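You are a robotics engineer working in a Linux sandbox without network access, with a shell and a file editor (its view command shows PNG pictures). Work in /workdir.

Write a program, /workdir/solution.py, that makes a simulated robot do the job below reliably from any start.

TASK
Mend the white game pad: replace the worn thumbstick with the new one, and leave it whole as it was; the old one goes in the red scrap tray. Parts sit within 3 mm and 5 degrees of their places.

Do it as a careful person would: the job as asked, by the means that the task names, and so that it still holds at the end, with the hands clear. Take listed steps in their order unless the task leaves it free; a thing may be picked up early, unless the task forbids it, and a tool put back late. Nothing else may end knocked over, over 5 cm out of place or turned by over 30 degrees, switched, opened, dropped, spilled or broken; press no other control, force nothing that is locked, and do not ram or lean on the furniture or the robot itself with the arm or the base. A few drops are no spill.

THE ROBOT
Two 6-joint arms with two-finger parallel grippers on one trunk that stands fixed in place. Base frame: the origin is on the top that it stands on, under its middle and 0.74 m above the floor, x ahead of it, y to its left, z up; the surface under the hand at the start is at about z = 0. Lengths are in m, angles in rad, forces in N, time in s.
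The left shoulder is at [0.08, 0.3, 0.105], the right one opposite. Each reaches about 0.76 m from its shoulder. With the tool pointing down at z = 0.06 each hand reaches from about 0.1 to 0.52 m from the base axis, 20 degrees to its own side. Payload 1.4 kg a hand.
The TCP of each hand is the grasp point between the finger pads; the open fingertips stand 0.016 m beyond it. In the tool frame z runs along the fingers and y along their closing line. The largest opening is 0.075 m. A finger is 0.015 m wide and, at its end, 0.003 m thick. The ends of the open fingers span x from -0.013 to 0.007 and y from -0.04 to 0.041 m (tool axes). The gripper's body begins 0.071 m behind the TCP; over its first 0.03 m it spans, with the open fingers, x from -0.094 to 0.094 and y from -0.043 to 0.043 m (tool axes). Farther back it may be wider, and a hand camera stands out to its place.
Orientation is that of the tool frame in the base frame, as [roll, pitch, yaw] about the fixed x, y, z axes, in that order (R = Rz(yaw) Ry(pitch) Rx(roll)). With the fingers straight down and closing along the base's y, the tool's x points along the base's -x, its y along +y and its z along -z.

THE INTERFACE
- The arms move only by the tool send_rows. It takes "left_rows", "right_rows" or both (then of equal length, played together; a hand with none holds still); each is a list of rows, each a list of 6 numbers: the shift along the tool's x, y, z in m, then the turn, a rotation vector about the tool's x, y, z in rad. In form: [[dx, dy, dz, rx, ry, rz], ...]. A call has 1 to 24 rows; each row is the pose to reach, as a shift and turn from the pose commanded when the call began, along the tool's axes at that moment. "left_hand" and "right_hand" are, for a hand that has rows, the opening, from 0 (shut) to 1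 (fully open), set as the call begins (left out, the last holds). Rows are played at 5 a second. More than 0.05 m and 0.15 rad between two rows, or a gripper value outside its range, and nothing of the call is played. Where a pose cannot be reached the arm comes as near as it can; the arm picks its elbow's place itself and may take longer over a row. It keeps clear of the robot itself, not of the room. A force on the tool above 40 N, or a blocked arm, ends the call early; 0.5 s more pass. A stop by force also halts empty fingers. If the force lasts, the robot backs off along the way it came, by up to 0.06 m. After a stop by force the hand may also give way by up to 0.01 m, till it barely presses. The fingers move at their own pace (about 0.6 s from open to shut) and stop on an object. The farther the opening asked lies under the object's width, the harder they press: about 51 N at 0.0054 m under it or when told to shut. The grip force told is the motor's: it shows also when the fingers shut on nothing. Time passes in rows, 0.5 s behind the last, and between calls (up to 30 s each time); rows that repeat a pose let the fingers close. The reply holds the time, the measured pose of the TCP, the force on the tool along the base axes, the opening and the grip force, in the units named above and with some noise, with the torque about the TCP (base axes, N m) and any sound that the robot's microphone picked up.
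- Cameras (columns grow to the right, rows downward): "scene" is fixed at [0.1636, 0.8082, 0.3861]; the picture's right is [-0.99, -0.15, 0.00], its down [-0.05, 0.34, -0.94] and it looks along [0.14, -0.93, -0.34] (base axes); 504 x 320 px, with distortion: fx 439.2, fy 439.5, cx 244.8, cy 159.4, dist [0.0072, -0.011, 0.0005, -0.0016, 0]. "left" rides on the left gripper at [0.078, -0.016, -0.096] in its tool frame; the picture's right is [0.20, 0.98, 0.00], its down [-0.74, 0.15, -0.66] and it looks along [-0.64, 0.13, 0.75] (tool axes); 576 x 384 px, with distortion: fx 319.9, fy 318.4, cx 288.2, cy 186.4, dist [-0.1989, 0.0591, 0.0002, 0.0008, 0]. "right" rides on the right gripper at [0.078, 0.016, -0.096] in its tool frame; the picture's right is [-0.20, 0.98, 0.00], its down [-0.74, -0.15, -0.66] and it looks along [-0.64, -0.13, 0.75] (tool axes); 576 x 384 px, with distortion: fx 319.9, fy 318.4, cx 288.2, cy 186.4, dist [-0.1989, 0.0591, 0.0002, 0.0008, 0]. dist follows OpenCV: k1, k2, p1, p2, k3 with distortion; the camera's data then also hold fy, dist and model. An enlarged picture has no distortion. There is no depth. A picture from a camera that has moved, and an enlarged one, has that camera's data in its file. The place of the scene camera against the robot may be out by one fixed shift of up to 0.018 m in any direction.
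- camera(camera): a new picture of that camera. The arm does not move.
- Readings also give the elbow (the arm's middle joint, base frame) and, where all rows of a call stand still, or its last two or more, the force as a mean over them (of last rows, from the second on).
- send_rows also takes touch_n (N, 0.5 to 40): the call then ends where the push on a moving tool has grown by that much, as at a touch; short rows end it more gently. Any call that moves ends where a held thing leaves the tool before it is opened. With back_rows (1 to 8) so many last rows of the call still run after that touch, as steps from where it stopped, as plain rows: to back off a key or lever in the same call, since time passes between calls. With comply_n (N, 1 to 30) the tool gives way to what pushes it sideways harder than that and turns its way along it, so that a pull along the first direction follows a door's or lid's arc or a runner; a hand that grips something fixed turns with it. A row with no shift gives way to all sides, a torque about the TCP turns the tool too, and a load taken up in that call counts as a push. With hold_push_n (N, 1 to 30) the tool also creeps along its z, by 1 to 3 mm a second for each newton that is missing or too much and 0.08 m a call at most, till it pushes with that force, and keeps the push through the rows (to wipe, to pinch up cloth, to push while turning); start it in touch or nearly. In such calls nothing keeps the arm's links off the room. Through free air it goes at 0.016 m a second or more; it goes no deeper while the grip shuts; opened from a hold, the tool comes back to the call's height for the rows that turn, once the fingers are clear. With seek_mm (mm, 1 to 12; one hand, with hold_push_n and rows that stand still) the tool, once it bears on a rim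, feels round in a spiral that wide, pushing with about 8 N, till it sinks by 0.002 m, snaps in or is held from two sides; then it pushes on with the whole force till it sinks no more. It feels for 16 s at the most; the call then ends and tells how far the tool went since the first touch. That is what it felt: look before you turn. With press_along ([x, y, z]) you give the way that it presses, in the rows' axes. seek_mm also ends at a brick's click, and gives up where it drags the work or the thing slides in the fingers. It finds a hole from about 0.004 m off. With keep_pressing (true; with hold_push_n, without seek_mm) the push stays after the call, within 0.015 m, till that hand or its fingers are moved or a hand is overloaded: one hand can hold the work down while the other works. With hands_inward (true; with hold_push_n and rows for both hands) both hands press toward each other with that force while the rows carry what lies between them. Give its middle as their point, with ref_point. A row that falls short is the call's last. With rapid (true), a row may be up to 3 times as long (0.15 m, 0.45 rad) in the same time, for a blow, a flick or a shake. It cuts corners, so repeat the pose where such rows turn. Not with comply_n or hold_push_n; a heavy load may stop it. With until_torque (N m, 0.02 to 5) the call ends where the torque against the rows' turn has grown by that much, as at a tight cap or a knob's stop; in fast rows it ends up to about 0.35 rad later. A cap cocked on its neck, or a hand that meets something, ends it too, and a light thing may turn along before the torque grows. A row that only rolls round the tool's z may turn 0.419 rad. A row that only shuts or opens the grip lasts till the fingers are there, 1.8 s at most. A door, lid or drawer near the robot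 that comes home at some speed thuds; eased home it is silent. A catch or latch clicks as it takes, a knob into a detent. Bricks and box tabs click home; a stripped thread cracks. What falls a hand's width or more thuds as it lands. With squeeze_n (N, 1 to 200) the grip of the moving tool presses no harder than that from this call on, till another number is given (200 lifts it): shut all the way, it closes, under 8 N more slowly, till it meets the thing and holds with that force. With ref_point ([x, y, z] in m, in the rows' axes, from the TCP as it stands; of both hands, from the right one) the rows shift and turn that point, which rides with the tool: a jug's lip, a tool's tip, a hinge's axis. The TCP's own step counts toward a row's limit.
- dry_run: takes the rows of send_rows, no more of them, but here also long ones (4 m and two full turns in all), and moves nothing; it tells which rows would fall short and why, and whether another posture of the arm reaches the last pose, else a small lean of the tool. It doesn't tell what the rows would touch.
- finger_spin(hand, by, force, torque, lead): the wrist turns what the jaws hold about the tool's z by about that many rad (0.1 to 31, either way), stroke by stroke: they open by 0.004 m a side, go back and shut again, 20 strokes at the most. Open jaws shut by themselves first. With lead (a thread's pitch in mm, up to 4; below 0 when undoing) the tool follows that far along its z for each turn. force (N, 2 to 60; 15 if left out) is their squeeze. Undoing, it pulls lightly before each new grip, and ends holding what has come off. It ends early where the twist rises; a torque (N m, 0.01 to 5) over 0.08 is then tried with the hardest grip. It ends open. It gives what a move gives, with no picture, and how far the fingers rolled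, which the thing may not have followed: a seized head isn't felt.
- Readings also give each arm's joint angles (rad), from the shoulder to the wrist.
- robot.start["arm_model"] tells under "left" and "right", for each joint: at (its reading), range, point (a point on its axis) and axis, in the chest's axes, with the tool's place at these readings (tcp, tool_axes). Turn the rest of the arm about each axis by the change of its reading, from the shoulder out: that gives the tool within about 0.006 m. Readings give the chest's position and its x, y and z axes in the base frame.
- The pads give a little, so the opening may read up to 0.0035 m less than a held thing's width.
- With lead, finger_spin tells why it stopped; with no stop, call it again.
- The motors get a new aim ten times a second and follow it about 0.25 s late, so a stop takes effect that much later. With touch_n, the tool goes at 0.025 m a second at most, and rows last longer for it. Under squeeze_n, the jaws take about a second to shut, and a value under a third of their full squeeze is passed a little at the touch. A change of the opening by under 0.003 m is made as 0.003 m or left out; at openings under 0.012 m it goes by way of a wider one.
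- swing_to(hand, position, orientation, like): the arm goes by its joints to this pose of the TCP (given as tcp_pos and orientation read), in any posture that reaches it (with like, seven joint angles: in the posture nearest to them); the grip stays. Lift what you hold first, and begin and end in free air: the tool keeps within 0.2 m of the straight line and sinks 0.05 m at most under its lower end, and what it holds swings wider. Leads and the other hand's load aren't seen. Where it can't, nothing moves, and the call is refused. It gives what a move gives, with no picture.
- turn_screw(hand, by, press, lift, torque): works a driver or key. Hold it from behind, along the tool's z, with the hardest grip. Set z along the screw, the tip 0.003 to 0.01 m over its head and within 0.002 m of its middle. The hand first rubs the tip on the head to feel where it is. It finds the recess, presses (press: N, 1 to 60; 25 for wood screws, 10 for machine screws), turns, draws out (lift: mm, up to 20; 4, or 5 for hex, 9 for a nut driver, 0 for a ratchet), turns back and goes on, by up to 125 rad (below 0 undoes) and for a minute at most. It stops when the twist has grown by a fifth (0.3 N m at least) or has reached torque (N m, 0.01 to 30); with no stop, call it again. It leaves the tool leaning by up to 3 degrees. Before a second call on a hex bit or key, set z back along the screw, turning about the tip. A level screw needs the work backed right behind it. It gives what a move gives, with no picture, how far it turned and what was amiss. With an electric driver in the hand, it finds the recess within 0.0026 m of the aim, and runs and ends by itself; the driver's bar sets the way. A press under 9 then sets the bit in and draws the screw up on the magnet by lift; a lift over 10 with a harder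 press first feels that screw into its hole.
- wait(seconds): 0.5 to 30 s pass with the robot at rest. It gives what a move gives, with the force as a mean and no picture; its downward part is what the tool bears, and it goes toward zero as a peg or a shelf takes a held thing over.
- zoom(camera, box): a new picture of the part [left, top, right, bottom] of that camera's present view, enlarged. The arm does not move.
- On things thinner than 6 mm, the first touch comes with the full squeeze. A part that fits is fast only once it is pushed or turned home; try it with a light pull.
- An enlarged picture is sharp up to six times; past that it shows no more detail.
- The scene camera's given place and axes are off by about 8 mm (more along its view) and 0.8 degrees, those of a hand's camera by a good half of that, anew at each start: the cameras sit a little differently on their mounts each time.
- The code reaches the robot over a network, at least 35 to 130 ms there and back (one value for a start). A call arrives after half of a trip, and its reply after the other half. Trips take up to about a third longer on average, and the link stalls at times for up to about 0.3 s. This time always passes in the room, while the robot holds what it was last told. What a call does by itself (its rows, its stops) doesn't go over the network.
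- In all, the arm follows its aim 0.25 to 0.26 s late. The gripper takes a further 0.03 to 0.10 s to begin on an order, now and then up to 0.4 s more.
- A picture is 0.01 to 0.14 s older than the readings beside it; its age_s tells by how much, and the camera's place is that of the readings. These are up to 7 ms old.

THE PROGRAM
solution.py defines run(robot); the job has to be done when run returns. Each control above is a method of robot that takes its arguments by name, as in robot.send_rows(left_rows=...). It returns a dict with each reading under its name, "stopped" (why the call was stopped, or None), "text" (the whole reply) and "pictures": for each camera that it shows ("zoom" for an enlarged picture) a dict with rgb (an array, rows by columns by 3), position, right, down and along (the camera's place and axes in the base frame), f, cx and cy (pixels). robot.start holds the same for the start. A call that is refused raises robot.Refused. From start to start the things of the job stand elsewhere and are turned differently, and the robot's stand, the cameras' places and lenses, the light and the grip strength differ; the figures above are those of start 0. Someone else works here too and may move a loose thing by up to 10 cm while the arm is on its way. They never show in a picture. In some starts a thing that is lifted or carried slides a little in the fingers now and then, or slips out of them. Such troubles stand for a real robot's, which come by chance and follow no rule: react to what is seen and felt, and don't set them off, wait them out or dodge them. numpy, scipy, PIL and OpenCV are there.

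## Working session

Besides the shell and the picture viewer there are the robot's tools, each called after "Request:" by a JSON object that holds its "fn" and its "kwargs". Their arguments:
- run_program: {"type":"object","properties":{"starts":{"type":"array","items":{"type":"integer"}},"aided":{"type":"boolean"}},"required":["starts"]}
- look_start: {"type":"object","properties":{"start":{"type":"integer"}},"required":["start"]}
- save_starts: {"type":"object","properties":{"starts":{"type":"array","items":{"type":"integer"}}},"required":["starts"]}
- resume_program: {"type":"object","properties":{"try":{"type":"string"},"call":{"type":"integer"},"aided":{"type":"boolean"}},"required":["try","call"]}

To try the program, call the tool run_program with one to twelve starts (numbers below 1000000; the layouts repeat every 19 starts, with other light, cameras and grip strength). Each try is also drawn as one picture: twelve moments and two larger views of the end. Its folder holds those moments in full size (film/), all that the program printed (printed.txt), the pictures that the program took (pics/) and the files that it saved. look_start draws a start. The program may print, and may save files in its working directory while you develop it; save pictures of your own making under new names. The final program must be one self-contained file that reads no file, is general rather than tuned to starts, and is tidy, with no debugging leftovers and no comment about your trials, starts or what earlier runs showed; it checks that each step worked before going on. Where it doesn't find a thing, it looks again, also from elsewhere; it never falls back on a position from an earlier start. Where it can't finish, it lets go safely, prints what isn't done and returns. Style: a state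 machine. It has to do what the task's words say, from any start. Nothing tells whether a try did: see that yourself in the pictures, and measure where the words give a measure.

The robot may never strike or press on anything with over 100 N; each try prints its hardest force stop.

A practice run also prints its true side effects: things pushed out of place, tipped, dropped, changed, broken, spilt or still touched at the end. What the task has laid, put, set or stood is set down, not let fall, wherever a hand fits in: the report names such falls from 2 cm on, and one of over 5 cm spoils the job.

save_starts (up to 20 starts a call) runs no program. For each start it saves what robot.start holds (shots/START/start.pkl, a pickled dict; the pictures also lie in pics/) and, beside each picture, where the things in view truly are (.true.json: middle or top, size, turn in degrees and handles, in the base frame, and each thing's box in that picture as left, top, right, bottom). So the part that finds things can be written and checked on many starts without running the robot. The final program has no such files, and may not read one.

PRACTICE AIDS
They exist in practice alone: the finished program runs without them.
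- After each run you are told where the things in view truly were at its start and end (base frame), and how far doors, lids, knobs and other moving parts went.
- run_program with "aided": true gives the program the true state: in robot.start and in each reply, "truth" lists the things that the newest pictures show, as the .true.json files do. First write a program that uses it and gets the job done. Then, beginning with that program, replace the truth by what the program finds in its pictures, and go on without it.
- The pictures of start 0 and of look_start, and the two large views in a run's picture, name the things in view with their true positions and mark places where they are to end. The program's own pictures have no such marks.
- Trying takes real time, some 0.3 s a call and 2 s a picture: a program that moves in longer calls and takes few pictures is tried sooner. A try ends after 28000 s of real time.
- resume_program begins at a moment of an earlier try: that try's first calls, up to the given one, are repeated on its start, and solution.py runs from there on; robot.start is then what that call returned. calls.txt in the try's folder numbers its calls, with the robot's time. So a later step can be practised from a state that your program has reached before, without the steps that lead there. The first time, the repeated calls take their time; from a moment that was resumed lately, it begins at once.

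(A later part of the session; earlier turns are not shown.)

```bash
cd /workdir && cat src/g_job.py
```

```text
# --------------------------------------------------------------------------
# The job, as a state machine that works through a list of steps.  Each step
# takes one part to one goal; each state does its work, checks it, and names
# the next state.
# --------------------------------------------------------------------------
ASIDE, AT_WORK, IN_TRAY, ON_SEAT, AT_HOME = "aside", "to the work place", "into the tray", "onto its seat", "back"
STEPS = ([(NEW, ASIDE), (PAD, AT_WORK)]
         + [(part, ASIDE) for part in (CROSS, DISC, PLATE, CAP, BRACKET)] + [(WORN, IN_TRAY)]
         + [(part, ON_SEAT) for part in (NEW, BRACKET, CAP, PLATE, CROSS, DISC)] + [(PAD, AT_HOME)])
SQUEEZE = 45
GAP = 3.5  # a part is lined up this far short of what it has to slip over
NUDGES = [(0, 0), (0, 0), (0, 0), (0.8, 0), (-0.8, 0), (0, 0.8), (0, -0.8)]
TRAY_FLOOR = 4.0
MOST_TROUBLES = 4  # in one step
ALL_TROUBLES = 30


class Mender(Bench):
    def __init__(self, robot):
        super().__init__(robot)
        self.steps = list(STEPS)
        self.home = None  # where the pad stood
        self.arm = self.grasp = self.target = None  # how the present step is done
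        self.last_leg = False  # whether the target is the step's goal
        self.last_seen = None  # where a part was when it went missing
        self.troubles = self.all_troubles = 0

    @property
    def part(self):
        return self.steps[0][0]

    @property
    def goal(self):
        return self.steps[0][1]

    def run(self, state="survey"):
        while state:
            try:
                state = getattr(self, "state_" + state)()
            except Trouble as trouble:
                print(f"Trouble in state '{state}': {trouble}")
                self.troubles, self.all_troubles = self.troubles + 1, self.all_troubles + 1
                state = "recover" if self.troubles <= MOST_TROUBLES and self.all_troubles <= ALL_TROUBLES else "give_up"

    # ---- choosing what to do ----

    def state_survey(self):
        for arm in (self.left, self.right):
            arm.resync()
            arm.calibrate()
        for thing, likely in ((PAD, (350, 130)), (TRAY, (330, -190)), (NEW, (270, -90))):
            if thing not in self.places:
                self.hunt(thing, flat(*likely, 0))
        self.work = next((place for place in (shifted(WORK, (0, y, 0)) for y in (0, 20, 40, 60))
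                          if TRAY.gaps(self.places[TRAY], apply(place, PAD.footprint())).min() > 10), WORK)
        return "plan"

    def goal_poses(self):
        """The poses that would meet the present step's goal, the best first."""
        part, goal = self.steps[0]
        if goal == ASIDE:
            return list(itertools.islice(self.free_spots(part, part.spot, [yaw_of(WORK)]), 12))
        if goal == IN_TRAY:
            return [flat(*self.places[TRAY][:2, 3], TRAY_FLOOR)]
        if goal == ON_SEAT:
            return [self.places[PAD] @ self.seats[part]]
        if goal == AT_WORK:
            return [self.work]
        return [self.home @ flat(0, 0, 0, yaw) for yaw in (0, 0.1, -0.1, 0.2, -0.2)]

    def ways(self, start, ends, arms, margin):
        """Each (arm, grasp, start, end) with which one hand can take the part to one of the ends.

        Of a part that looks the same when turned, the start is given turned to suit the hand.
        """
        part = self.part
        count = 1 if part in self.fitted else max(part.folds, 2)
        turns = [flat(0, 0, 0, 2 * PI * k / count) for k in range(count)]
        holds = [(part.grasp, start @ turn) if part.folds > 1 else (turn @ part.grasp, start) for turn in turns]
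        for arm in arms:
            near = [(grasp, frame) for grasp, frame in holds if arm.reaches(frame @ grasp, margin)]
            if part.folds > 1:
                near.sort(key=lambda hold: max(abs(arm.joints_for(hold[1] @ hold[0])[5]), 1.3))
            for (grasp, frame), end in itertools.product(near, ends):
                if arm.reaches(end @ grasp, margin):
                    yield arm, grasp, frame, end

    def first_leg(self, margin):
        """The way to the goal, or else to a spot where the part changes hands or is gripped anew."""
        part, goal = self.steps[0]
        start, ends, both = self.place_of(part), self.goal_poses(), (self.left, self.right)
        first_arms = both[:1] if part.holds and part in self.fitted else both
        last_arms = both[:1] if goal == ON_SEAT else first_arms
        way = next(self.ways(start, ends, last_arms, margin), None)
        self.last_leg = way is not None
        if way is None:
            yaws = yaw_of(WORK) + np.array([0, -0.6, -1.2, 0.6, 1.2, 1.8, -1.8][:1 if part.folds > 1 else None])
            spots = itertools.islice(self.free_spots(part, part.spot or WORK[:2, 3], yaws), 80)
            way = next((first for spot in spots for first in self.ways(start, [spot], first_arms, margin)
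                        if next(self.ways(first[3], ends, last_arms, margin), None)), None)
        return way

    def pad_astray(self):
        shift, turn = distance(self.work, self.places[PAD])
        return shift > 45 or turn > 15 * DEG

    def state_plan(self):
        if not self.steps:
            return "finish"
        part, goal = self.steps[0]
        if goal == ASIDE and part not in self.fitted and self.is_clear(part, self.places[part]):
            return "next"
        if part is not PAD and (part in self.fitted or goal == ON_SEAT) and self.pad_astray():
            self.steps.insert(0, (PAD, AT_WORK))
            return "plan"
        way = self.first_leg(0.13) or self.first_leg(0.06)
        if way is None:
            raise Trouble(f"no hand can take the {part.name} {goal}")
        self.arm, self.grasp, start, self.target = way
        if part not in self.fitted:
            self.places[part] = start
        return "steady" if part.holds and part in self.fitted and self.fast >= self.push_fits() else "find"

    # ---- taking a part ----

    def state_steady(self):
        hold = self.part.holds[self.troubles % 2]
        if self.pressing != hold:
            self.hold_pad_down(hold)
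        return "find"

    def state_find(self):
        part, arm = self.part, self.arm
        thing = PAD if part in self.fitted else part
        if not (part.holds and part in self.fitted):
            self.let_pad_go()
        self.make_way_for(arm)
        before = self.places[thing]
        self.travel(arm, self.place_of(part) @ self.grasp, opening=part.opening)
        found = self.sight(arm, thing, before, 40, 0.12)
        if found is None:
            self.let_pad_go()
            self.hunt(thing, before)
            return "plan"
        self.places[thing] = found
        if thing is PAD and self.home is None:
            self.tell_sticks_apart()
        return "grasp" if distance(before, found)[0] < 30 else "plan"

    def tell_sticks_apart(self):
        """The sound stick has a teal ring on a black cap; the worn one is pale."""
        pad = self.places[PAD]
        rings = [apply(pad, np.c_[circle(5.5, *place)[0], np.full(40, 55.3)]) for place in STICK_PLACES]
        view = self.arm.picture(np.vstack(rings) + 10 * UP * (np.arange(80) % 2 - 0.5)[:, None], most=2)
        teal = [np.median(view.sample(view.pixels(ring)[None])[0] @ CONTRASTS[TEAL]) for ring in rings]
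        self.set_worn_side(int(np.argmin(teal)))

    def state_grasp(self):
        part, arm = self.part, self.arm
        thing = PAD if part in self.fitted else part
        for attempt in range(9):
            target = self.place_of(part) @ self.grasp
            above = arm.tool[2, 3] - target[2, 3]
            lead_in = arm.route(shifted(target, above * UP), shifted(target, 14 * UP), step=15) if above > 16 else None
            arm.land(arm.nearly(target), lead_in=lead_in)
            self.follow(arm, thing)
            miss = twist(inv(self.place_of(part) @ self.grasp) @ arm.tool)
            if np.all(np.abs(miss) < np.array([1.3, 1.3, 1.0, 0.03, 0.03, 0.03]) * (1 + 0.17 * attempt)):
                break
        else:
            raise Trouble(f"the fingers do not get into place around the {part.name}")
        if part is PAD and self.home is None:
            self.home = self.places[PAD]
        self.in_hand = inv(arm.tool) @ self.place_of(part)
        self.in_hand[1, 3] -= (self.in_hand @ self.grasp)[1, 3]
        arm.grip(0, SQUEEZE)
        if not self.grips(arm, part):
            raise Trouble(f"the fingers have not shut on the {part.name}")
        self.holder, self.carried = arm, part
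        if part not in self.fitted:
            del self.places[part]
            return "carry"
        self.fitted.remove(part)
        return "pull" if part.holds else "lift"

    def measure(self):
        """Looks at the carried part and at the pad; the part's pose in the frame of its seat."""
        self.check_grip()
        self.follow(self.arm, PAD)
        return inv(self.places[PAD] @ self.seats[self.part]) @ self.arm.tool @ self.in_hand

    def over_seat(self, height, nudge=(0, 0)):
        """The tool's pose with the carried part that high over its seat."""
        return self.places[PAD] @ self.seats[self.part] @ pose((*nudge, height)) @ inv(self.in_hand)

    def state_pull(self):
        arm = self.arm
        if self.pressing:
            self.bear_down(self.right.tool)
        links, start = arm.links, arm.tool[2, 3]
        for force in (6, 9, 12, 15):
            if self.fast <= self.push_fits() or arm.tool[2, 3] > start + 5:
                break
            arm.strain(links, (force - 3, force - 1.5, force, force))
        if self.fast <= self.push_fits() or self.measure()[2, 3] > 2.5:
            return "lift"
        arm.strain(links, (3, 0, -2, 0))
        raise Trouble(f"the {self.part.name} does not come off")

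    def state_lift(self):
        part, arm = self.part, self.arm
        self.measure()
        if part is BRACKET:
            # Its holes are barely wider than the caps of the loose sticks.
            arm.go(self.over_seat(13), step=4)
            self.line_up(19, -GAP - 2, run_up=0.5)
            arm.dip(-18)
        top = part.entries[0][0]
        arm.go(self.over_seat(top + 10), step=6)
        if self.measure()[2, 3] < top:
            raise Trouble(f"the {part.name} has not come clear of the pad")
        return "carry"

    # ---- putting it down ----

    def state_carry(self):
        part, arm = self.part, self.arm
        self.travel(arm, self.target @ inv(self.in_hand))
        if self.last_leg and self.goal in (IN_TRAY, ON_SEAT):
            thing, before = TRAY if self.goal == IN_TRAY else PAD, self.goal_poses()[0]
            found = self.sight(arm, thing, self.places[thing], 40, 0.12)
            if found is None:
                self.hunt(thing, self.places[thing])
            else:
                self.places[thing] = found
            self.target = self.goal_poses()[0] @ inv(before) @ self.target
            if found is None:
                return "carry"
        self.check_grip()
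        return "fit" if self.last_leg and self.goal == ON_SEAT else "set_down"

    def state_set_down(self):
        part, arm = self.part, self.arm
        target = self.target @ inv(self.in_hand)
        arm.go(pose((*target[:2, 3], arm.tool[2, 3]), target[:3, :3]), shifted(target, 6 * UP), step=12)
        arm.touch_down()
        place = levelled(arm.tool @ self.in_hand, self.target[2, 3])
        self.let_go()
        self.places[part] = place
        self.follow(arm, part, 8)
        return "next" if self.last_leg else "plan"

    def let_go(self):
        """Opens the fingers and raises them clear of the part."""
        part, arm = self.carried, self.holder
        arm.grip(part.opening)
        self.holder = self.carried = None
        rise = part.high[2] + FINGER_LENGTH + 10 - part.grasp[2, 3]
        arm.go(shifted(arm.tool, max(rise, 20) * UP), step=10)

    def line_up(self, height, gap, run_up=1.0, nudge=(0, 0)):
        """Brings the part to `gap` over a height, so that a dip takes it through that height dead centre."""
        part, arm = self.part, self.arm
        checked = False
        for attempt in range(24):
            target = self.over_seat(height, nudge)
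            above = arm.tool[2, 3] - target[2, 3]
            through = arm.chain.forward(arm.dipped(arm.links, above))
            miss = twist(inv(target @ self.in_hand) @ through @ self.in_hand)
            stray = np.hypot(*miss[:2]) + 0.5 * part.high[0] * abs(miss[5])
            if stray < 0.5 + 0.03 * attempt and np.abs(miss[3:]).max() < 0.03 and abs(above - gap) < 2.5:
                if checked:
                    return
                self.measure()
                checked = True
            else:
                lead_in = None
                if above > gap + 16:
                    lead_in = arm.route(shifted(target, above * UP), shifted(target, (gap + 14) * UP), step=8)
                arm.land(arm.dipped(arm.nearly(target), -gap), run_up, lead_in)
                checked = False
        raise Trouble(f"the {part.name} does not line up with its seat")

    def state_fit(self):
        """Lowers the part past one post or socket after the other; where it catches, it is lined up anew."""
        part, arm = self.part, self.arm
        height = np.inf
        for top, past in part.entries:
            for attempt, nudge in enumerate(NUDGES):
                if height < past:
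                    break
                self.line_up(top - 2, GAP + 2, 1.0 if (top, past) == part.entries[0] else 0.5, nudge)
                arm.dip(GAP + top - past + 5.5)
                height = self.measure()[2, 3] - 0.3 * attempt
                if height >= past:
                    arm.dip(height - top - GAP)
            if height >= past:
                raise Trouble(f"the {part.name} does not slip into place")
        return "release"

    def state_release(self):
        self.arm.strain(self.arm.links, (-2, -4, -4, 0))
        self.let_go()
        self.fitted.append(self.part)
        return "inspect"

    def state_inspect(self):
        part, arm = self.part, self.arm
        self.follow(arm, PAD)
        off = self.off_seat(arm, part)
        if off is None or off[2, 3] > 3:
            raise Trouble(f"the {part.name} is not on its seat")
        return "press" if part.holds and self.fast < self.push_fits() else "next"

    def state_press(self):
        """Presses the part just fitted, and then any other that may have come loose, until all have snapped."""
        others = [part for part in (PLATE, CROSS) if part in self.fitted and part is not self.part]
        for part in [self.part] * 2 + others + [self.part]:
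            self.press_home(part)
            if self.fast >= self.push_fits():
                self.fast = self.push_fits()
                return "inspect"
        if self.troubles:
            print(f"No snap was heard from the {self.part.name}.")
            self.fast = self.push_fits()
        raise Trouble(f"the {self.part.name} does not snap home")

    def press_home(self, part):
        """A push fit goes home under the shut fingertips, which leave it free to sit straight."""
        arm, before = self.arm, self.fast
        tip = self.seats[part] @ pointing_down((0, 0, part.high[2] + FINGER_LENGTH), part.push_yaw)
        arm.go(shifted(self.places[PAD] @ tip, 20 * UP))
        arm.grip(0)
        if arm.width > 4:
            raise Trouble("the fingers do not shut")
        arm.dip(self.poise(arm, tip, 3, 1.6) + 3)
        links = arm.links
        for force in range(6, 35, 4):
            arm.strain(links, (2 - force, -force, -force))
            if self.fast > before:
                break
        arm.strain(links, np.linspace(-force, 0, 7))
        arm.go(shifted(arm.tool, 25 * UP), step=10)
        arm.grip(part.opening)

    def state_next(self):
        part, goal = self.steps.pop(0)
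        print(f"Done: {part.name} {goal}")
        self.troubles, self.fast = 0, self.push_fits()
        return "plan"

    # ---- ending ----

    def state_recover(self):
        """Frees the hands, and finds out what has become of the part."""
        for arm in (self.left, self.right):
            arm.sag, arm.friction = arm.sag / 2, (arm.friction + FRICTION) / 2
        self.let_pad_go()
        if not self.steps or self.arm is None:
            return "survey" if self.steps else "finish"
        part, arm = self.part, self.arm
        if self.holder and self.grips(arm, part):
            return "unload"
        if self.holder:
            self.last_seen = arm.tool @ self.in_hand
        elif part in self.fitted or part in self.places:
            self.last_seen = self.place_of(part)
        self.holder = self.carried = None
        arm.grip(max(part.opening, arm.width))
        arm.go(shifted(arm.tool, max(95 - arm.tool[2, 3], 5) * UP), step=10)
        return "locate"

    def state_unload(self):
        """The part is still in the fingers: it is left on its seat, or laid aside to be gripped anew."""
        part, arm = self.part, self.arm
        frame = arm.tool @ self.in_hand
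        if part is not PAD and self.over_pad(frame[:3, 3]):
            shift, turn = distance(self.places[PAD] @ self.seats[part], frame)
            if shift < 3 and turn < 0.1:
                self.let_go()
                self.last_seen = frame
                return "locate"
            arm.go(shifted(arm.tool, max(part.entries[0][0] + 10 + self.seats[part][2, 3] - frame[2, 3], 0) * UP), step=5)
        spots = self.free_spots(part, part.spot or frame[:2, 3], [yaw_of(frame)])
        self.target = next((spot for spot in spots if arm.reaches(spot @ self.grasp)), levelled(frame))
        self.last_leg = False
        self.travel(arm, self.target @ inv(self.in_hand))
        return "set_down"

    def state_locate(self):
        """Looks for the pad, and then for the part: first on its seat, then all around."""
        part, arm = self.part, self.arm
        if part is not PAD and self.over_pad(self.last_seen[:3, 3], 20):
            if part not in self.fitted:
                self.fitted.append(part)
            self.make_way_for(arm)
            self.travel(arm, self.place_of(part) @ part.grasp)
            pad = self.sight(arm, PAD, self.places[PAD], 30, 0.12)
            if pad is not None:
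                self.places[PAD] = pad
                off = self.off_seat(arm, part)
                if off is not None and off[2, 3] < 3:
                    return "inspect" if self.goal == ON_SEAT else "plan"
            self.fitted.remove(part)
            if pad is None:
                self.follow(arm, PAD, 15, 0.1)
        self.hunt(part, self.last_seen)
        return "plan"

    def state_finish(self):
        self.rest(self.right)
        self.rest(self.left)
        print("The game pad is mended.")

    def state_give_up(self):
        """Sets down what is held, takes the hands away, and tells what is left to do."""
        for action in (self.let_pad_go, self.put_down, lambda: self.rest(self.right), lambda: self.rest(self.left)):
            try:
                action()
            except Trouble as trouble:
                print(f"While giving up: {trouble}")
        for part, goal in self.steps:
            print(f"Not done: {part.name} {goal}")

    def put_down(self):
        if self.holder:
            try:
                self.holder.touch_down(16)
            finally:
                self.let_go()


def run(robot):
    Mender(robot).run()
```

Request:
{"fn": "run_program", "kwargs": {"starts": [33,34,39,47,48,49,51,52,53,54,55,56]}}

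```text
start 33: the program ran to its end; ended at 913 s after 558 calls; force stops 0; side effects: none; picture: runs/042_start33/film.png
truly, at the start (base frame, m): game pad body middle [0.341, 0.176, 0.029], turned -110.0 degrees; thumbstick middle [0.337, -0.082, 0.027], turned 136.0 degrees; thumbstick middle [0.346, 0.146, 0.041], turned -110.0 degrees; stick bracket middle [0.359, 0.169, 0.029], turned -110.0 degrees; face plate middle [0.362, 0.168, 0.033], turned -110.0 degrees; direction cross middle [0.388, 0.213, 0.051], turned -110.0 degrees; worn thumbstick middle [0.364, 0.195, 0.041], turned -110.0 degrees; red scrap tray middle [0.355, -0.19, 0.019], turned -90.0 degrees; beige work mat middle [0.355, 0.065, 0.003], turned -90.0 degrees; black video plug middle [0.399, 0.55, 0.006], turned 180.0 degrees; black video plug middle [0.361, 0.55, 0.006], turned -180.0 degrees; white usb plug middle [0.436, 0.55, 0.006], turned -180.0 degrees; yellow network plug middle [0.324, 0.548, 0.007], turned 180.0 degrees; white usb plug middle [0.474, 0.55, 0.006], turned 180.0 degrees; blue usb plug middle [0.511, 0.55, 0.006], turned -180.0 degrees; yellow network plug middle [0.286, 0.548, 0.007], turned -180.0 degrees
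truly, at the end (base frame, m): game pad body middle [0.334, 0.181, 0.029], turned -109.0 degrees; thumbstick middle [0.357, 0.2, 0.041], turned 71.0 degrees; thumbstick middle [0.34, 0.151, 0.041], turned -109.0 degrees; stick bracket middle [0.352, 0.174, 0.029], turned -108.0 degrees; face plate middle [0.355, 0.173, 0.033], turned -109.0 degrees; direction cross middle [0.38, 0.219, 0.051], turned -108.0 degrees; button disc middle [0.347, 0.122, 0.052], turned -109.0 degrees; worn thumbstick middle [0.355, -0.19, 0.031], turned -91.0 degrees; red scrap tray top [0.355, -0.19, 0.01], turned -90.0 degrees; red scrap tray middle [0.355, -0.19, 0.019], turned -90.0 degrees; yellow network plug middle [0.324, 0.548, 0.007], turned 180.0 degrees; yellow network plug middle [0.286, 0.548, 0.007], turned -180.0 degrees; black video plug middle [0.361, 0.55, 0.006], turned -180.0 degrees; green audio plug middle [0.249, 0.548, 0.006], turned 180.0 degrees; black video plug middle [0.399, 0.55, 0.006], turned 180.0 degrees; white usb plug middle [0.436, 0.55, 0.006], turned -180.0 degrees
Done: new thumbstick aside
Done: game pad to the work place
Done: direction cross aside
Done: button disc aside
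Done: face plate aside
Done: lock cap aside
Done: stick bracket aside
Done: worn thumbstick into the tray
Done: new thumbstick onto its seat
Done: stick bracket onto its seat
Done: lock cap onto its seat
Done: face plate onto its seat
Done: direction cross onto its seat
Done: button disc onto its seat
Done: game pad back
The game pad is mended.

start 34: the program ran to its end; ended at 380 s after 189 calls; force stops 0; side effects: gamepad cross is still touched; picture: runs/042_start34/film.png
truly, at the start (base frame, m): game pad body middle [0.356, 0.108, 0.029], turned -76.0 degrees; thumbstick middle [0.225, -0.045, 0.027], turned -90.0 degrees; thumbstick middle [0.377, 0.087, 0.041], turned -76.0 degrees; face plate middle [0.377, 0.114, 0.033], turned -76.0 degrees; direction cross middle [0.374, 0.165, 0.051], turned -76.0 degrees; button disc middle [0.399, 0.066, 0.052], turned -76.0 degrees; worn thumbstick middle [0.364, 0.137, 0.041], turned -76.0 degrees; red scrap tray top [0.305, -0.14, 0.01], turned -90.0 degrees; red scrap tray middle [0.305, -0.14, 0.019], turned -90.0 degrees; beige work mat middle [0.305, 0.115, 0.003], turned -90.0 degrees; game pad leaflet middle [0.618, 0.059, 0.133], turned -77.0 degrees; white usb plug middle [0.424, 0.6, 0.006], turned 180.0 degrees; blue usb plug middle [0.461, 0.6, 0.006], turned -180.0 degrees; blue usb plug middle [0.499, 0.6, 0.006], turned 180.0 degrees
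truly, at the end (base frame, m): game pad body middle [0.37, 0.297, 0.071], turned -9.0 degrees; thumbstick middle [0.225, -0.045, 0.027], turned -90.0 degrees; thumbstick middle [0.401, 0.308, 0.074], turned -9.0 degrees; stick bracket middle [0.374, 0.316, 0.071], turned -8.0 degrees; face plate middle [0.375, 0.319, 0.075], turned -9.0 degrees; direction cross middle [0.334, 0.335, 0.108], turned 2.0 degrees; button disc middle [0.43, 0.32, 0.076], turned -9.0 degrees; worn thumbstick middle [0.352, 0.315, 0.09], turned -9.0 degrees; red scrap tray top [0.305, -0.14, 0.01], turned -90.0 degrees; red scrap tray middle [0.305, -0.14, 0.019], turned -90.0 degrees; beige work mat middle [0.305, 0.115, 0.003], turned -90.0 degrees; white usb plug middle [0.424, 0.6, 0.006], turned 180.0 degrees; blue usb plug middle [0.461, 0.6, 0.006], turned -180.0 degrees; blue usb plug middle [0.499, 0.6, 0.006], turned 180.0 degrees; game pad leaflet middle [0.618, 0.059, 0.133], turned -77.0 degrees; blue usb lead middle [0.48, 0.722, 0.003]
Done: new thumbstick aside
Done: game pad to the work place
Trouble in state 'grasp': the fingers have not shut on the direction cross
Trouble in state 'grasp': the fingers have not shut on the direction cross
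Trouble in state 'grasp': the fingers have not shut on the direction cross
Trouble in state 'grasp': the fingers have not shut on the direction cross
Trouble in state 'grasp': the fingers have not shut on the direction cross
Not done: direction cross aside
Not done: button disc aside
Not done: face plate aside
Not done: lock cap aside
Not done: stick bracket aside
Not done: worn thumbstick into the tray
Not done: new thumbstick onto its seat
Not done: stick bracket onto its seat
Not done: lock cap onto its seat
Not done: face plate onto its seat
Not done: direction cross onto its seat
Not done: button disc onto its seat
Not done: game pad back

start 39: the program ran to its end; ended at 848 s after 541 calls; force stops 0; side effects: none; picture: runs/042_start39/film.png
truly, at the start (base frame, m): game pad body middle [0.312, 0.154, 0.029], turned -68.0 degrees; thumbstick middle [0.275, -0.145, 0.027], turned -90.0 degrees; thumbstick middle [0.336, 0.136, 0.041], turned -68.0 degrees; face plate middle [0.333, 0.162, 0.033], turned -68.0 degrees; direction cross middle [0.322, 0.213, 0.051], turned -68.0 degrees; button disc middle [0.36, 0.119, 0.052], turned -68.0 degrees; worn thumbstick middle [0.317, 0.184, 0.041], turned -68.0 degrees; red scrap tray top [0.355, -0.24, 0.01], turned -90.0 degrees; red scrap tray middle [0.355, -0.24, 0.019], turned -90.0 degrees; black video plug middle [0.399, 0.5, 0.006], turned 180.0 degrees; black video plug middle [0.361, 0.5, 0.006], turned -180.0 degrees; white usb plug middle [0.436, 0.5, 0.006], turned -180.0 degrees; yellow network plug middle [0.324, 0.498, 0.007], turned 180.0 degrees; white usb plug middle [0.474, 0.5, 0.006], turned 180.0 degrees; yellow network plug middle [0.286, 0.498, 0.007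], turned -180.0 degrees; blue usb plug middle [0.511, 0.5, 0.006], turned -180.0 degrees
truly, at the end (base frame, m): game pad body middle [0.307, 0.156, 0.029], turned -69.0 degrees; thumbstick middle [0.313, 0.185, 0.041], turned -160.0 degrees; thumbstick middle [0.331, 0.136, 0.041], turned -69.0 degrees; stick bracket middle [0.326, 0.162, 0.029], turned -70.0 degrees; face plate middle [0.329, 0.163, 0.033], turned -70.0 degrees; direction cross middle [0.319, 0.214, 0.051], turned -70.0 degrees; button disc middle [0.355, 0.119, 0.052], turned -70.0 degrees; worn thumbstick middle [0.36, -0.242, 0.031], turned 0.0 degrees; red scrap tray top [0.355, -0.24, 0.01], turned -90.0 degrees; red scrap tray middle [0.355, -0.24, 0.019], turned -90.0 degrees; yellow network plug middle [0.324, 0.498, 0.007], turned 180.0 degrees; black video plug middle [0.361, 0.5, 0.006], turned -180.0 degrees; yellow network plug middle [0.286, 0.498, 0.007], turned -180.0 degrees; black video plug middle [0.399, 0.5, 0.006], turned 180.0 degrees; green audio plug middle [0.249, 0.498, 0.006], turned 180.0 degrees; white usb plug middle [0.436, 0.5, 0.006], turned -180.0 degrees
Done: new thumbstick aside
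Done: game pad to the work place
Done: direction cross aside
Done: button disc aside
Done: face plate aside
Done: lock cap aside
Done: stick bracket aside
Done: worn thumbstick into the tray
Done: new thumbstick onto its seat
Done: stick bracket onto its seat
Done: lock cap onto its seat
Done: face plate onto its seat
Done: direction cross onto its seat
Done: button disc onto its seat
Done: game pad back
The game pad is mended.

start 47: the program ran to its end; ended at 842 s after 531 calls; force stops 0; side effects: none; picture: runs/042_start47/film.png
truly, at the start (base frame, m): game pad body middle [0.405, 0.182, 0.029], turned -75.0 degrees; thumbstick middle [0.275, -0.045, 0.027], turned -90.0 degrees; thumbstick middle [0.427, 0.161, 0.041], turned -75.0 degrees; stick bracket middle [0.425, 0.187, 0.029], turned -75.0 degrees; face plate middle [0.427, 0.188, 0.033], turned -75.0 degrees; direction cross middle [0.423, 0.239, 0.051], turned -75.0 degrees; button disc middle [0.449, 0.141, 0.052], turned -75.0 degrees; worn thumbstick middle [0.414, 0.211, 0.041], turned -75.0 degrees; red scrap tray top [0.355, -0.14, 0.01], turned -90.0 degrees; red scrap tray middle [0.355, -0.14, 0.019], turned -90.0 degrees; beige work mat middle [0.355, 0.115, 0.003], turned -90.0 degrees; black video plug middle [0.399, 0.6, 0.006], turned 180.0 degrees; white usb plug middle [0.436, 0.6, 0.006], turned -180.0 degrees; white usb plug middle [0.474, 0.6, 0.006], turned 180.0 degrees; game pad leaflet middle [0.668, 0.087, 0.133], turned -91.0 degrees; blue usb plug middle [0.511, 0.6, 0.006], turned -180.0 degrees
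truly, at the end (base frame, m): game pad body middle [0.401, 0.181, 0.029], turned -75.0 degrees; thumbstick middle [0.41, 0.21, 0.041], turned -165.0 degrees; thumbstick middle [0.423, 0.16, 0.041], turned -75.0 degrees; stick bracket middle [0.421, 0.187, 0.029], turned -76.0 degrees; face plate middle [0.423, 0.187, 0.033], turned -75.0 degrees; direction cross middle [0.419, 0.238, 0.051], turned -75.0 degrees; button disc middle [0.445, 0.14, 0.052], turned -75.0 degrees; worn thumbstick middle [0.362, -0.138, 0.031], turned 0.0 degrees; red scrap tray top [0.356, -0.139, 0.01], turned -90.0 degrees; red scrap tray middle [0.356, -0.139, 0.019], turned -90.0 degrees; beige work mat middle [0.356, 0.116, 0.003], turned -90.0 degrees; yellow network plug middle [0.324, 0.598, 0.007], turned 180.0 degrees; yellow network plug middle [0.286, 0.598, 0.007], turned -180.0 degrees; black video plug middle [0.361, 0.6, 0.006], turned -180.0 degrees; black video plug middle [0.399, 0.6, 0.006], turned 180.0 degrees; white usb plug middle [0.436, 0.6, 0.006], turned -180.0 degrees
Done: new thumbstick aside
Done: game pad to the work place
Done: direction cross aside
Done: button disc aside
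Done: face plate aside
Done: lock cap aside
Done: stick bracket aside
Done: worn thumbstick into the tray
Done: new thumbstick onto its seat
Done: stick bracket onto its seat
Done: lock cap onto its seat
Done: face plate onto its seat
Done: direction cross onto its seat
Done: button disc onto its seat
Done: game pad back
The game pad is mended.

start 48: the program ran to its end; ended at 925 s after 582 calls; force stops 0; side effects: none; picture: runs/042_start48/film.png
truly, at the start (base frame, m): game pad body middle [0.342, 0.184, 0.029], turned -136.0 degrees; thumbstick middle [0.275, -0.095, 0.027], turned -90.0 degrees; thumbstick middle [0.335, 0.155, 0.041], turned -136.0 degrees; stick bracket middle [0.356, 0.17, 0.029], turned -136.0 degrees; face plate middle [0.358, 0.168, 0.033], turned -136.0 degrees; direction cross middle [0.401, 0.197, 0.051], turned -136.0 degrees; button disc middle [0.328, 0.126, 0.052], turned -136.0 degrees; worn thumbstick middle [0.372, 0.191, 0.041], turned -136.0 degrees; red scrap tray top [0.355, -0.19, 0.01], turned -90.0 degrees; red scrap tray middle [0.355, -0.19, 0.019], turned -90.0 degrees; beige work mat middle [0.355, 0.065, 0.003], turned -90.0 degrees; black video plug middle [0.399, 0.55, 0.006], turned 180.0 degrees; white usb plug middle [0.436, 0.55, 0.006], turned -180.0 degrees; white usb plug middle [0.474, 0.55, 0.006], turned 180.0 degrees; blue usb plug middle [0.511, 0.55, 0.006], turned -180.0 degrees; blue usb plug middle [0.549, 0.55, 0.006], turned 180.0 degrees
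truly, at the end (base frame, m): game pad body middle [0.336, 0.183, 0.029], turned -135.0 degrees; thumbstick middle [0.365, 0.189, 0.041], turned 135.0 degrees; thumbstick middle [0.328, 0.153, 0.041], turned -135.0 degrees; stick bracket middle [0.35, 0.168, 0.029], turned -136.0 degrees; face plate middle [0.352, 0.167, 0.033], turned -135.0 degrees; direction cross middle [0.395, 0.196, 0.051], turned -135.0 degrees; button disc middle [0.322, 0.124, 0.052], turned -136.0 degrees; worn thumbstick middle [0.354, -0.19, 0.031], turned 0.0 degrees; red scrap tray top [0.355, -0.19, 0.01], turned -90.0 degrees; red scrap tray middle [0.355, -0.19, 0.019], turned -90.0 degrees; black video plug middle [0.399, 0.55, 0.006], turned 180.0 degrees; white usb plug middle [0.436, 0.55, 0.006], turned -180.0 degrees; white usb plug middle [0.474, 0.55, 0.006], turned 180.0 degrees; beige work mat middle [0.355, 0.065, 0.003], turned -90.0 degrees; blue usb plug middle [0.511, 0.55, 0.006], turned -180.0 degrees; blue usb plug middle [0.549, 0.55, 0.006], turned 180.0 degrees
Done: new thumbstick aside
Done: game pad to the work place
Done: direction cross aside
Done: button disc aside
Done: face plate aside
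Done: lock cap aside
Done: stick bracket aside
Done: worn thumbstick into the tray
Done: new thumbstick onto its seat
Done: stick bracket onto its seat
Trouble in state 'fit': the lock cap is not in the fingers as it should be
Done: lock cap onto its seat
Done: face plate onto its seat
Done: direction cross onto its seat
Done: button disc onto its seat
Done: game pad back
The game pad is mended.

start 49: the program ran to its end; ended at 868 s after 538 calls; force stops 0; side effects: none; picture: runs/042_start49/film.png
truly, at the start (base frame, m): game pad body middle [0.426, 0.082, 0.029], turned -94.0 degrees; thumbstick middle [0.334, -0.024, 0.027], turned -94.0 degrees; thumbstick middle [0.439, 0.054, 0.041], turned -94.0 degrees; stick bracket middle [0.446, 0.08, 0.029], turned -94.0 degrees; face plate middle [0.448, 0.08, 0.033], turned -94.0 degrees; direction cross middle [0.461, 0.13, 0.051], turned -94.0 degrees; button disc middle [0.453, 0.028, 0.052], turned -94.0 degrees; worn thumbstick middle [0.443, 0.106, 0.041], turned -94.0 degrees; red scrap tray top [0.355, -0.14, 0.01], turned -90.0 degrees; red scrap tray middle [0.355, -0.14, 0.019], turned -90.0 degrees; beige work mat middle [0.355, 0.115, 0.003], turned -90.0 degrees; black video plug middle [0.399, 0.6, 0.006], turned 180.0 degrees; white usb plug middle [0.436, 0.6, 0.006], turned -180.0 degrees; game pad leaflet middle [0.665, 0.093, 0.133], turned -79.0 degrees; white usb plug middle [0.474, 0.6, 0.006], turned 180.0 degrees; blue usb plug middle [0.511, 0.6, 0.006], turned -180.0 degrees
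truly, at the end (base frame, m): game pad body middle [0.424, 0.076, 0.029], turned -95.0 degrees; thumbstick middle [0.441, 0.101, 0.041], turned 176.0 degrees; thumbstick middle [0.437, 0.049, 0.041], turned -95.0 degrees; stick bracket middle [0.444, 0.075, 0.029], turned -95.0 degrees; face plate middle [0.446, 0.075, 0.033], turned -95.0 degrees; direction cross middle [0.459, 0.125, 0.051], turned -95.0 degrees; button disc middle [0.451, 0.023, 0.052], turned -95.0 degrees; worn thumbstick middle [0.359, -0.141, 0.031], turned 0.0 degrees; red scrap tray top [0.355, -0.14, 0.01], turned -90.0 degrees; red scrap tray middle [0.355, -0.14, 0.019], turned -90.0 degrees; beige work mat middle [0.355, 0.115, 0.003], turned -90.0 degrees; yellow network plug middle [0.324, 0.598, 0.007], turned 180.0 degrees; black video plug middle [0.361, 0.6, 0.006], turned -180.0 degrees; yellow network plug middle [0.286, 0.598, 0.007], turned -180.0 degrees; black video plug middle [0.399, 0.6, 0.006], turned 180.0 degrees; green audio plug middle [0.249, 0.598, 0.006], turned 180.0 degrees
Done: new thumbstick aside
Done: game pad to the work place
Done: direction cross aside
Done: button disc aside
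Done: face plate aside
Done: lock cap aside
Done: stick bracket aside
Done: worn thumbstick into the tray
Done: new thumbstick onto its seat
Done: stick bracket onto its seat
Done: lock cap onto its seat
Done: face plate onto its seat
Done: direction cross onto its seat
Done: button disc onto its seat
Done: game pad back
The game pad is mended.

start 51: the program ran to its end; ended at 922 s after 572 calls; force stops 0; side effects: none; picture: runs/042_start51/film.png
truly, at the start (base frame, m): game pad body middle [0.356, 0.183, 0.029], turned -93.0 degrees; thumbstick middle [0.225, -0.095, 0.027], turned -90.0 degrees; thumbstick middle [0.37, 0.156, 0.041], turned -93.0 degrees; stick bracket middle [0.376, 0.182, 0.029], turned -93.0 degrees; face plate middle [0.378, 0.182, 0.033], turned -93.0 degrees; direction cross middle [0.39, 0.232, 0.051], turned -93.0 degrees; button disc middle [0.385, 0.13, 0.052], turned -93.0 degrees; worn thumbstick middle [0.373, 0.208, 0.041], turned -93.0 degrees; red scrap tray middle [0.305, -0.19, 0.019], turned -90.0 degrees; game pad leaflet middle [0.615, 0.127, 0.133], turned -97.0 degrees; beige work mat middle [0.305, 0.065, 0.003], turned -90.0 degrees; white usb plug middle [0.386, 0.55, 0.006], turned -180.0 degrees; white usb plug middle [0.424, 0.55, 0.006], turned 180.0 degrees; black video plug middle [0.349, 0.55, 0.006], turned 180.0 degrees; blue usb plug middle [0.461, 0.55, 0.006], turned -180.0 degrees; black video plug middle [0.311, 0.55, 0.006], turned -180.0 degrees
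truly, at the end (base frame, m): game pad body middle [0.349, 0.185, 0.029], turned -93.0 degrees; thumbstick middle [0.366, 0.209, 0.041], turned 177.0 degrees; thumbstick middle [0.363, 0.157, 0.041], turned -93.0 degrees; stick bracket middle [0.37, 0.183, 0.029], turned -94.0 degrees; face plate middle [0.372, 0.183, 0.033], turned -94.0 degrees; direction cross middle [0.384, 0.234, 0.051], turned -94.0 degrees; button disc middle [0.378, 0.132, 0.052], turned -94.0 degrees; worn thumbstick middle [0.305, -0.191, 0.031], turned 0.0 degrees; red scrap tray top [0.305, -0.19, 0.01], turned -90.0 degrees; red scrap tray middle [0.305, -0.19, 0.019], turned -90.0 degrees; black video plug middle [0.311, 0.55, 0.006], turned -180.0 degrees; black video plug middle [0.349, 0.55, 0.006], turned 180.0 degrees; yellow network plug middle [0.274, 0.548, 0.007], turned 180.0 degrees; white usb plug middle [0.386, 0.55, 0.006], turned -180.0 degrees; white usb plug middle [0.424, 0.55, 0.006], turned 180.0 degrees; blue usb plug middle [0.461, 0.55, 0.006], turned -180.0 degrees
Done: new thumbstick aside
Done: game pad to the work place
Done: direction cross aside
Done: button disc aside
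Done: face plate aside
Done: lock cap aside
Done: stick bracket aside
Done: worn thumbstick into the tray
Done: new thumbstick onto its seat
Done: stick bracket onto its seat
Trouble in state 'carry': the lock cap is not in the fingers as it should be
Done: lock cap onto its seat
Done: face plate onto its seat
Done: direction cross onto its seat
Done: button disc onto its seat
Done: game pad back
The game pad is mended.

start 52: the program ran to its end; ended at 2033 s after 701 calls; force stops 0; side effects: none; picture: runs/042_start52/film.png
truly, at the start (base frame, m): game pad body middle [0.341, 0.176, 0.029], turned -110.0 degrees; thumbstick middle [0.337, -0.082, 0.027], turned 136.0 degrees; thumbstick middle [0.346, 0.146, 0.041], turned -110.0 degrees; stick bracket middle [0.359, 0.169, 0.029], turned -110.0 degrees; face plate middle [0.362, 0.168, 0.033], turned -110.0 degrees; direction cross middle [0.388, 0.213, 0.051], turned -110.0 degrees; button disc middle [0.353, 0.117, 0.052], turned -110.0 degrees; worn thumbstick middle [0.364, 0.195, 0.041], turned -110.0 degrees; red scrap tray middle [0.355, -0.19, 0.019], turned -90.0 degrees; beige work mat middle [0.355, 0.065, 0.003], turned -90.0 degrees; black video plug middle [0.399, 0.55, 0.006], turned 180.0 degrees; white usb plug middle [0.436, 0.55, 0.006], turned -180.0 degrees; white usb plug middle [0.474, 0.55, 0.006], turned 180.0 degrees; blue usb plug middle [0.511, 0.55, 0.006], turned -180.0 degrees; blue usb plug middle [0.549, 0.55, 0.006], turned 180.0 degrees; game pad leaflet middle [0.67, 0.003, 0.133], turned -100.0 degrees
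truly, at the end (base frame, m): game pad body middle [0.298, 0.051, 0.029], turned -39.0 degrees; thumbstick middle [0.337, -0.082, 0.027], turned 136.0 degrees; thumbstick middle [0.328, 0.047, 0.041], turned -39.0 degrees; stick bracket middle [0.327, 0.114, 0.017], turned -34.0 degrees; lock cap middle [0.268, 0.304, 0.011], turned -37.0 degrees; face plate middle [0.358, 0.187, 0.019], turned -37.0 degrees; direction cross middle [0.246, 0.184, 0.011], turned -37.0 degrees; button disc middle [0.266, 0.244, 0.011], turned -38.0 degrees; worn thumbstick middle [0.287, 0.079, 0.041], turned -39.0 degrees; red scrap tray middle [0.355, -0.19, 0.019], turned -90.0 degrees; beige work mat middle [0.355, 0.065, 0.003], turned -90.0 degrees; black video plug middle [0.399, 0.55, 0.006], turned 180.0 degrees; white usb plug middle [0.436, 0.55, 0.006], turned -180.0 degrees; white usb plug middle [0.474, 0.55, 0.006], turned 180.0 degrees; blue usb plug middle [0.511, 0.55, 0.006], turned -180.0 degrees; blue usb plug middle [0.549, 0.55, 0.006], turned 180.0 degrees
Done: new thumbstick aside
Done: game pad to the work place
Done: direction cross aside
Done: button disc aside
Done: face plate aside
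Done: lock cap aside
Trouble in state 'carry': the left arm was stopped: stopped in row 7 (left hand): the held thing left the tool; the commanded pose is now the measured one
Trouble in state 'locate': the stick bracket is nowhere to be seen
Trouble in state 'locate': the stick bracket is nowhere to be seen
Trouble in state 'locate': the stick bracket is nowhere to be seen
Trouble in state 'locate': the stick bracket is nowhere to be seen
Not done: stick bracket aside
Not done: worn thumbstick into the tray
Not done: new thumbstick onto its seat
Not done: stick bracket onto its seat
Not done: lock cap onto its seat
Not done: face plate onto its seat
Not done: direction cross onto its seat
Not done: button disc onto its seat
Not done: game pad back

start 53: the program ran to its end; ended at 850 s after 541 calls; force stops 0; side effects: none; picture: runs/042_start53/film.png
truly, at the start (base frame, m): game pad body middle [0.356, 0.108, 0.029], turned -76.0 degrees; thumbstick middle [0.225, -0.045, 0.027], turned -90.0 degrees; thumbstick middle [0.377, 0.087, 0.041], turned -76.0 degrees; stick bracket middle [0.375, 0.113, 0.029], turned -76.0 degrees; face plate middle [0.377, 0.114, 0.033], turned -76.0 degrees; direction cross middle [0.374, 0.165, 0.051], turned -76.0 degrees; button disc middle [0.399, 0.066, 0.052], turned -76.0 degrees; worn thumbstick middle [0.364, 0.137, 0.041], turned -76.0 degrees; red scrap tray top [0.305, -0.14, 0.01], turned -90.0 degrees; red scrap tray middle [0.305, -0.14, 0.019], turned -90.0 degrees; beige work mat middle [0.305, 0.115, 0.003], turned -90.0 degrees; game pad leaflet middle [0.618, 0.059, 0.133], turned -77.0 degrees; white usb plug middle [0.386, 0.6, 0.006], turned -180.0 degrees; white usb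 plug middle [0.424, 0.6, 0.006], turned 180.0 degrees; blue usb plug middle [0.461, 0.6, 0.006], turned -180.0 degrees; blue usb plug middle [0.499, 0.6, 0.006], turned 180.0 degrees
truly, at the end (base frame, m): game pad body middle [0.352, 0.107, 0.029], turned -77.0 degrees; thumbstick middle [0.362, 0.136, 0.041], turned -167.0 degrees; thumbstick middle [0.374, 0.085, 0.041], turned -77.0 degrees; stick bracket middle [0.372, 0.111, 0.029], turned -77.0 degrees; face plate middle [0.375, 0.112, 0.033], turned -77.0 degrees; direction cross middle [0.372, 0.164, 0.051], turned -77.0 degrees; button disc middle [0.395, 0.065, 0.052], turned -77.0 degrees; worn thumbstick middle [0.309, -0.141, 0.031], turned 0.0 degrees; red scrap tray top [0.305, -0.14, 0.01], turned -90.0 degrees; red scrap tray middle [0.305, -0.14, 0.019], turned -90.0 degrees; beige work mat middle [0.305, 0.115, 0.003], turned -90.0 degrees; black video plug middle [0.311, 0.6, 0.006], turned -180.0 degrees; black video plug middle [0.349, 0.6, 0.006], turned 180.0 degrees; yellow network plug middle [0.274, 0.598, 0.007], turned 180.0 degrees; white usb plug middle [0.386, 0.6, 0.006], turned -180.0 degrees; white usb plug middle [0.424, 0.6, 0.006], turned 180.0 degrees
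Done: new thumbstick aside
Done: game pad to the work place
Done: direction cross aside
Done: button disc aside
Done: face plate aside
Done: lock cap aside
Done: stick bracket aside
Done: worn thumbstick into the tray
Done: new thumbstick onto its seat
Done: stick bracket onto its seat
Done: lock cap onto its seat
Done: face plate onto its seat
Done: direction cross onto its seat
Done: button disc onto its seat
Done: game pad back
The game pad is mended.

start 54: the program ran to its end; ended at 2267 s after 808 calls; force stops 0; side effects: none; picture: runs/042_start54/film.png
truly, at the start (base frame, m): game pad body middle [0.296, 0.197, 0.029], turned -118.0 degrees; thumbstick middle [0.286, -0.074, 0.027], turned -169.0 degrees; thumbstick middle [0.298, 0.167, 0.041], turned -118.0 degrees; stick bracket middle [0.313, 0.188, 0.029], turned -118.0 degrees; face plate middle [0.316, 0.187, 0.033], turned -118.0 degrees; direction cross middle [0.348, 0.228, 0.051], turned -118.0 degrees; button disc middle [0.3, 0.137, 0.052], turned -118.0 degrees; worn thumbstick middle [0.322, 0.213, 0.041], turned -118.0 degrees; red scrap tray middle [0.305, -0.19, 0.019], turned -90.0 degrees; beige work mat middle [0.305, 0.065, 0.003], turned -90.0 degrees; white usb plug middle [0.386, 0.55, 0.006], turned -180.0 degrees; white usb plug middle [0.424, 0.55, 0.006], turned 180.0 degrees; blue usb plug middle [0.461, 0.55, 0.006], turned -180.0 degrees; blue usb plug middle [0.499, 0.55, 0.006], turned 180.0 degrees; game pad leaflet middle [0.635, -0.057, 0.133], turned -95.0 degrees; white usb lead middle [0.405, 0.671, 0.003]
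truly, at the end (base frame, m): game pad body middle [0.304, 0.055, 0.029], turned -36.0 degrees; thumbstick middle [0.292, 0.083, 0.041], turned 144.0 degrees; thumbstick middle [0.334, 0.053, 0.041], turned -36.0 degrees; stick bracket middle [0.315, 0.073, 0.036], turned -27.0 degrees; lock cap middle [0.267, 0.301, 0.011], turned -37.0 degrees; face plate middle [0.358, 0.187, 0.019], turned -37.0 degrees; direction cross middle [0.244, 0.185, 0.011], turned -36.0 degrees; button disc middle [0.266, 0.242, 0.011], turned -37.0 degrees; worn thumbstick middle [0.312, -0.184, 0.031], turned -93.0 degrees; red scrap tray middle [0.305, -0.189, 0.019], turned -90.0 degrees; beige work mat middle [0.306, 0.066, 0.003], turned -90.0 degrees; white usb plug middle [0.386, 0.55, 0.006], turned -180.0 degrees; white usb plug middle [0.424, 0.55, 0.006], turned 180.0 degrees; blue usb plug middle [0.461, 0.55, 0.006], turned -180.0 degrees; blue usb plug middle [0.499, 0.55, 0.006], turned 180.0 degrees; white usb lead middle [0.405, 0.671, 0.003]
Done: new thumbstick aside
Done: game pad to the work place
Done: direction cross aside
Done: button disc aside
Done: face plate aside
Done: lock cap aside
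Done: stick bracket aside
Done: worn thumbstick into the tray
Done: new thumbstick onto its seat
Trouble in state 'fit': the left arm was stopped: stopped in row 7 (left hand): the held thing left the tool; the commanded pose is now the measured one
Trouble in state 'locate': the stick bracket is nowhere to be seen
Trouble in state 'locate': the stick bracket is nowhere to be seen
Trouble in state 'locate': the stick bracket is nowhere to be seen
Trouble in state 'locate': the stick bracket is nowhere to be seen
Not done: stick bracket onto its seat
Not done: lock cap onto its seat
Not done: face plate onto its seat
Not done: direction cross onto its seat
Not done: button disc onto its seat
Not done: game pad back

start 55: the program ran to its end; ended at 830 s after 544 calls; force stops 0; side effects: none; picture: runs/042_start55/film.png
truly, at the start (base frame, m): game pad body middle [0.305, 0.192, 0.029], turned -119.0 degrees; thumbstick middle [0.225, -0.095, 0.027], turned -90.0 degrees; thumbstick middle [0.306, 0.162, 0.041], turned -119.0 degrees; face plate middle [0.325, 0.181, 0.033], turned -119.0 degrees; direction cross middle [0.357, 0.221, 0.051], turned -119.0 degrees; button disc middle [0.308, 0.132, 0.052], turned -119.0 degrees; worn thumbstick middle [0.331, 0.207, 0.041], turned -119.0 degrees; red scrap tray middle [0.305, -0.19, 0.019], turned -90.0 degrees; beige work mat middle [0.305, 0.065, 0.003], turned -90.0 degrees; white usb plug middle [0.386, 0.55, 0.006], turned -180.0 degrees; white usb plug middle [0.424, 0.55, 0.006], turned 180.0 degrees; black video plug middle [0.349, 0.55, 0.006], turned 180.0 degrees; blue usb plug middle [0.461, 0.55, 0.006], turned -180.0 degrees; blue usb plug middle [0.499, 0.55, 0.006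], turned 180.0 degrees; game pad leaflet middle [0.614, 0.022, 0.133], turned -100.0 degrees; white usb lead middle [0.405, 0.671, 0.003]
truly, at the end (base frame, m): game pad body middle [0.301, 0.191, 0.029], turned -119.0 degrees; thumbstick middle [0.327, 0.206, 0.041], turned 151.0 degrees; thumbstick middle [0.302, 0.161, 0.041], turned -119.0 degrees; stick bracket middle [0.318, 0.182, 0.029], turned -119.0 degrees; face plate middle [0.32, 0.18, 0.033], turned -119.0 degrees; direction cross middle [0.353, 0.22, 0.051], turned -119.0 degrees; button disc middle [0.304, 0.131, 0.052], turned -119.0 degrees; worn thumbstick middle [0.304, -0.189, 0.031], turned 1.0 degrees; red scrap tray top [0.305, -0.189, 0.01], turned -90.0 degrees; red scrap tray middle [0.305, -0.189, 0.019], turned -90.0 degrees; black video plug middle [0.349, 0.55, 0.006], turned 180.0 degrees; white usb plug middle [0.386, 0.55, 0.006], turned -180.0 degrees; white usb plug middle [0.424, 0.55, 0.006], turned 180.0 degrees; blue usb plug middle [0.461, 0.55, 0.006], turned -180.0 degrees; beige work mat middle [0.306, 0.066, 0.003], turned -90.0 degrees; blue usb plug middle [0.499, 0.55, 0.006], turned 180.0 degrees
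Done: new thumbstick aside
Done: game pad to the work place
Done: direction cross aside
Done: button disc aside
Done: face plate aside
Done: lock cap aside
Done: stick bracket aside
Done: worn thumbstick into the tray
Done: new thumbstick onto its seat
Done: stick bracket onto its seat
Trouble in state 'carry': the lock cap is not in the fingers as it should be
Done: lock cap onto its seat
Done: face plate onto its seat
Done: direction cross onto its seat
Done: button disc onto its seat
Done: game pad back
The game pad is mended.

start 56: the program ran to its end; ended at 848 s after 547 calls; force stops 0; side effects: none; picture: runs/042_start56/film.png
truly, at the start (base frame, m): game pad body middle [0.406, 0.095, 0.029], turned -109.0 degrees; thumbstick middle [0.275, -0.045, 0.027], turned -90.0 degrees; thumbstick middle [0.413, 0.065, 0.041], turned -109.0 degrees; stick bracket middle [0.425, 0.089, 0.029], turned -109.0 degrees; face plate middle [0.428, 0.088, 0.033], turned -109.0 degrees; direction cross middle [0.453, 0.133, 0.051], turned -109.0 degrees; button disc middle [0.42, 0.037, 0.052], turned -109.0 degrees; worn thumbstick middle [0.43, 0.115, 0.041], turned -109.0 degrees; red scrap tray top [0.355, -0.14, 0.01], turned -90.0 degrees; red scrap tray middle [0.355, -0.14, 0.019], turned -90.0 degrees; beige work mat middle [0.355, 0.115, 0.003], turned -90.0 degrees; black video plug middle [0.399, 0.6, 0.006], turned 180.0 degrees; white usb plug middle [0.436, 0.6, 0.006], turned -180.0 degrees; white usb plug middle [0.474, 0.6, 0.006], turned 180.0 degrees; blue usb plug middle [0.511, 0.6, 0.006], turned -180.0 degrees; blue usb plug middle [0.549, 0.6, 0.006], turned 180.0 degrees
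truly, at the end (base frame, m): game pad body middle [0.399, 0.095, 0.029], turned -109.0 degrees; thumbstick middle [0.422, 0.114, 0.041], turned 161.0 degrees; thumbstick middle [0.405, 0.065, 0.041], turned -109.0 degrees; stick bracket middle [0.418, 0.089, 0.029], turned -109.0 degrees; face plate middle [0.42, 0.088, 0.033], turned -109.0 degrees; direction cross middle [0.445, 0.133, 0.052], turned -108.0 degrees; button disc middle [0.412, 0.037, 0.052], turned -109.0 degrees; worn thumbstick middle [0.353, -0.14, 0.031], turned 1.0 degrees; red scrap tray top [0.355, -0.14, 0.01], turned -90.0 degrees; red scrap tray middle [0.355, -0.14, 0.019], turned -90.0 degrees; beige work mat middle [0.355, 0.115, 0.003], turned -90.0 degrees; black video plug middle [0.399, 0.6, 0.006], turned 180.0 degrees; white usb plug middle [0.436, 0.6, 0.006], turned -180.0 degrees; white usb plug middle [0.474, 0.6, 0.006], turned 180.0 degrees; blue usb plug middle [0.511, 0.6, 0.006], turned -180.0 degrees; blue usb plug middle [0.549, 0.6, 0.006], turned 180.0 degrees
Done: new thumbstick aside
Done: game pad to the work place
Done: direction cross aside
Done: button disc aside
Done: face plate aside
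Done: lock cap aside
Done: stick bracket aside
Done: worn thumbstick into the tray
Done: new thumbstick onto its seat
Done: stick bracket onto its seat
Done: lock cap onto its seat
Done: face plate onto its seat
Done: direction cross onto its seat
Done: button disc onto its seat
Done: game pad back
The game pad is mended.
```

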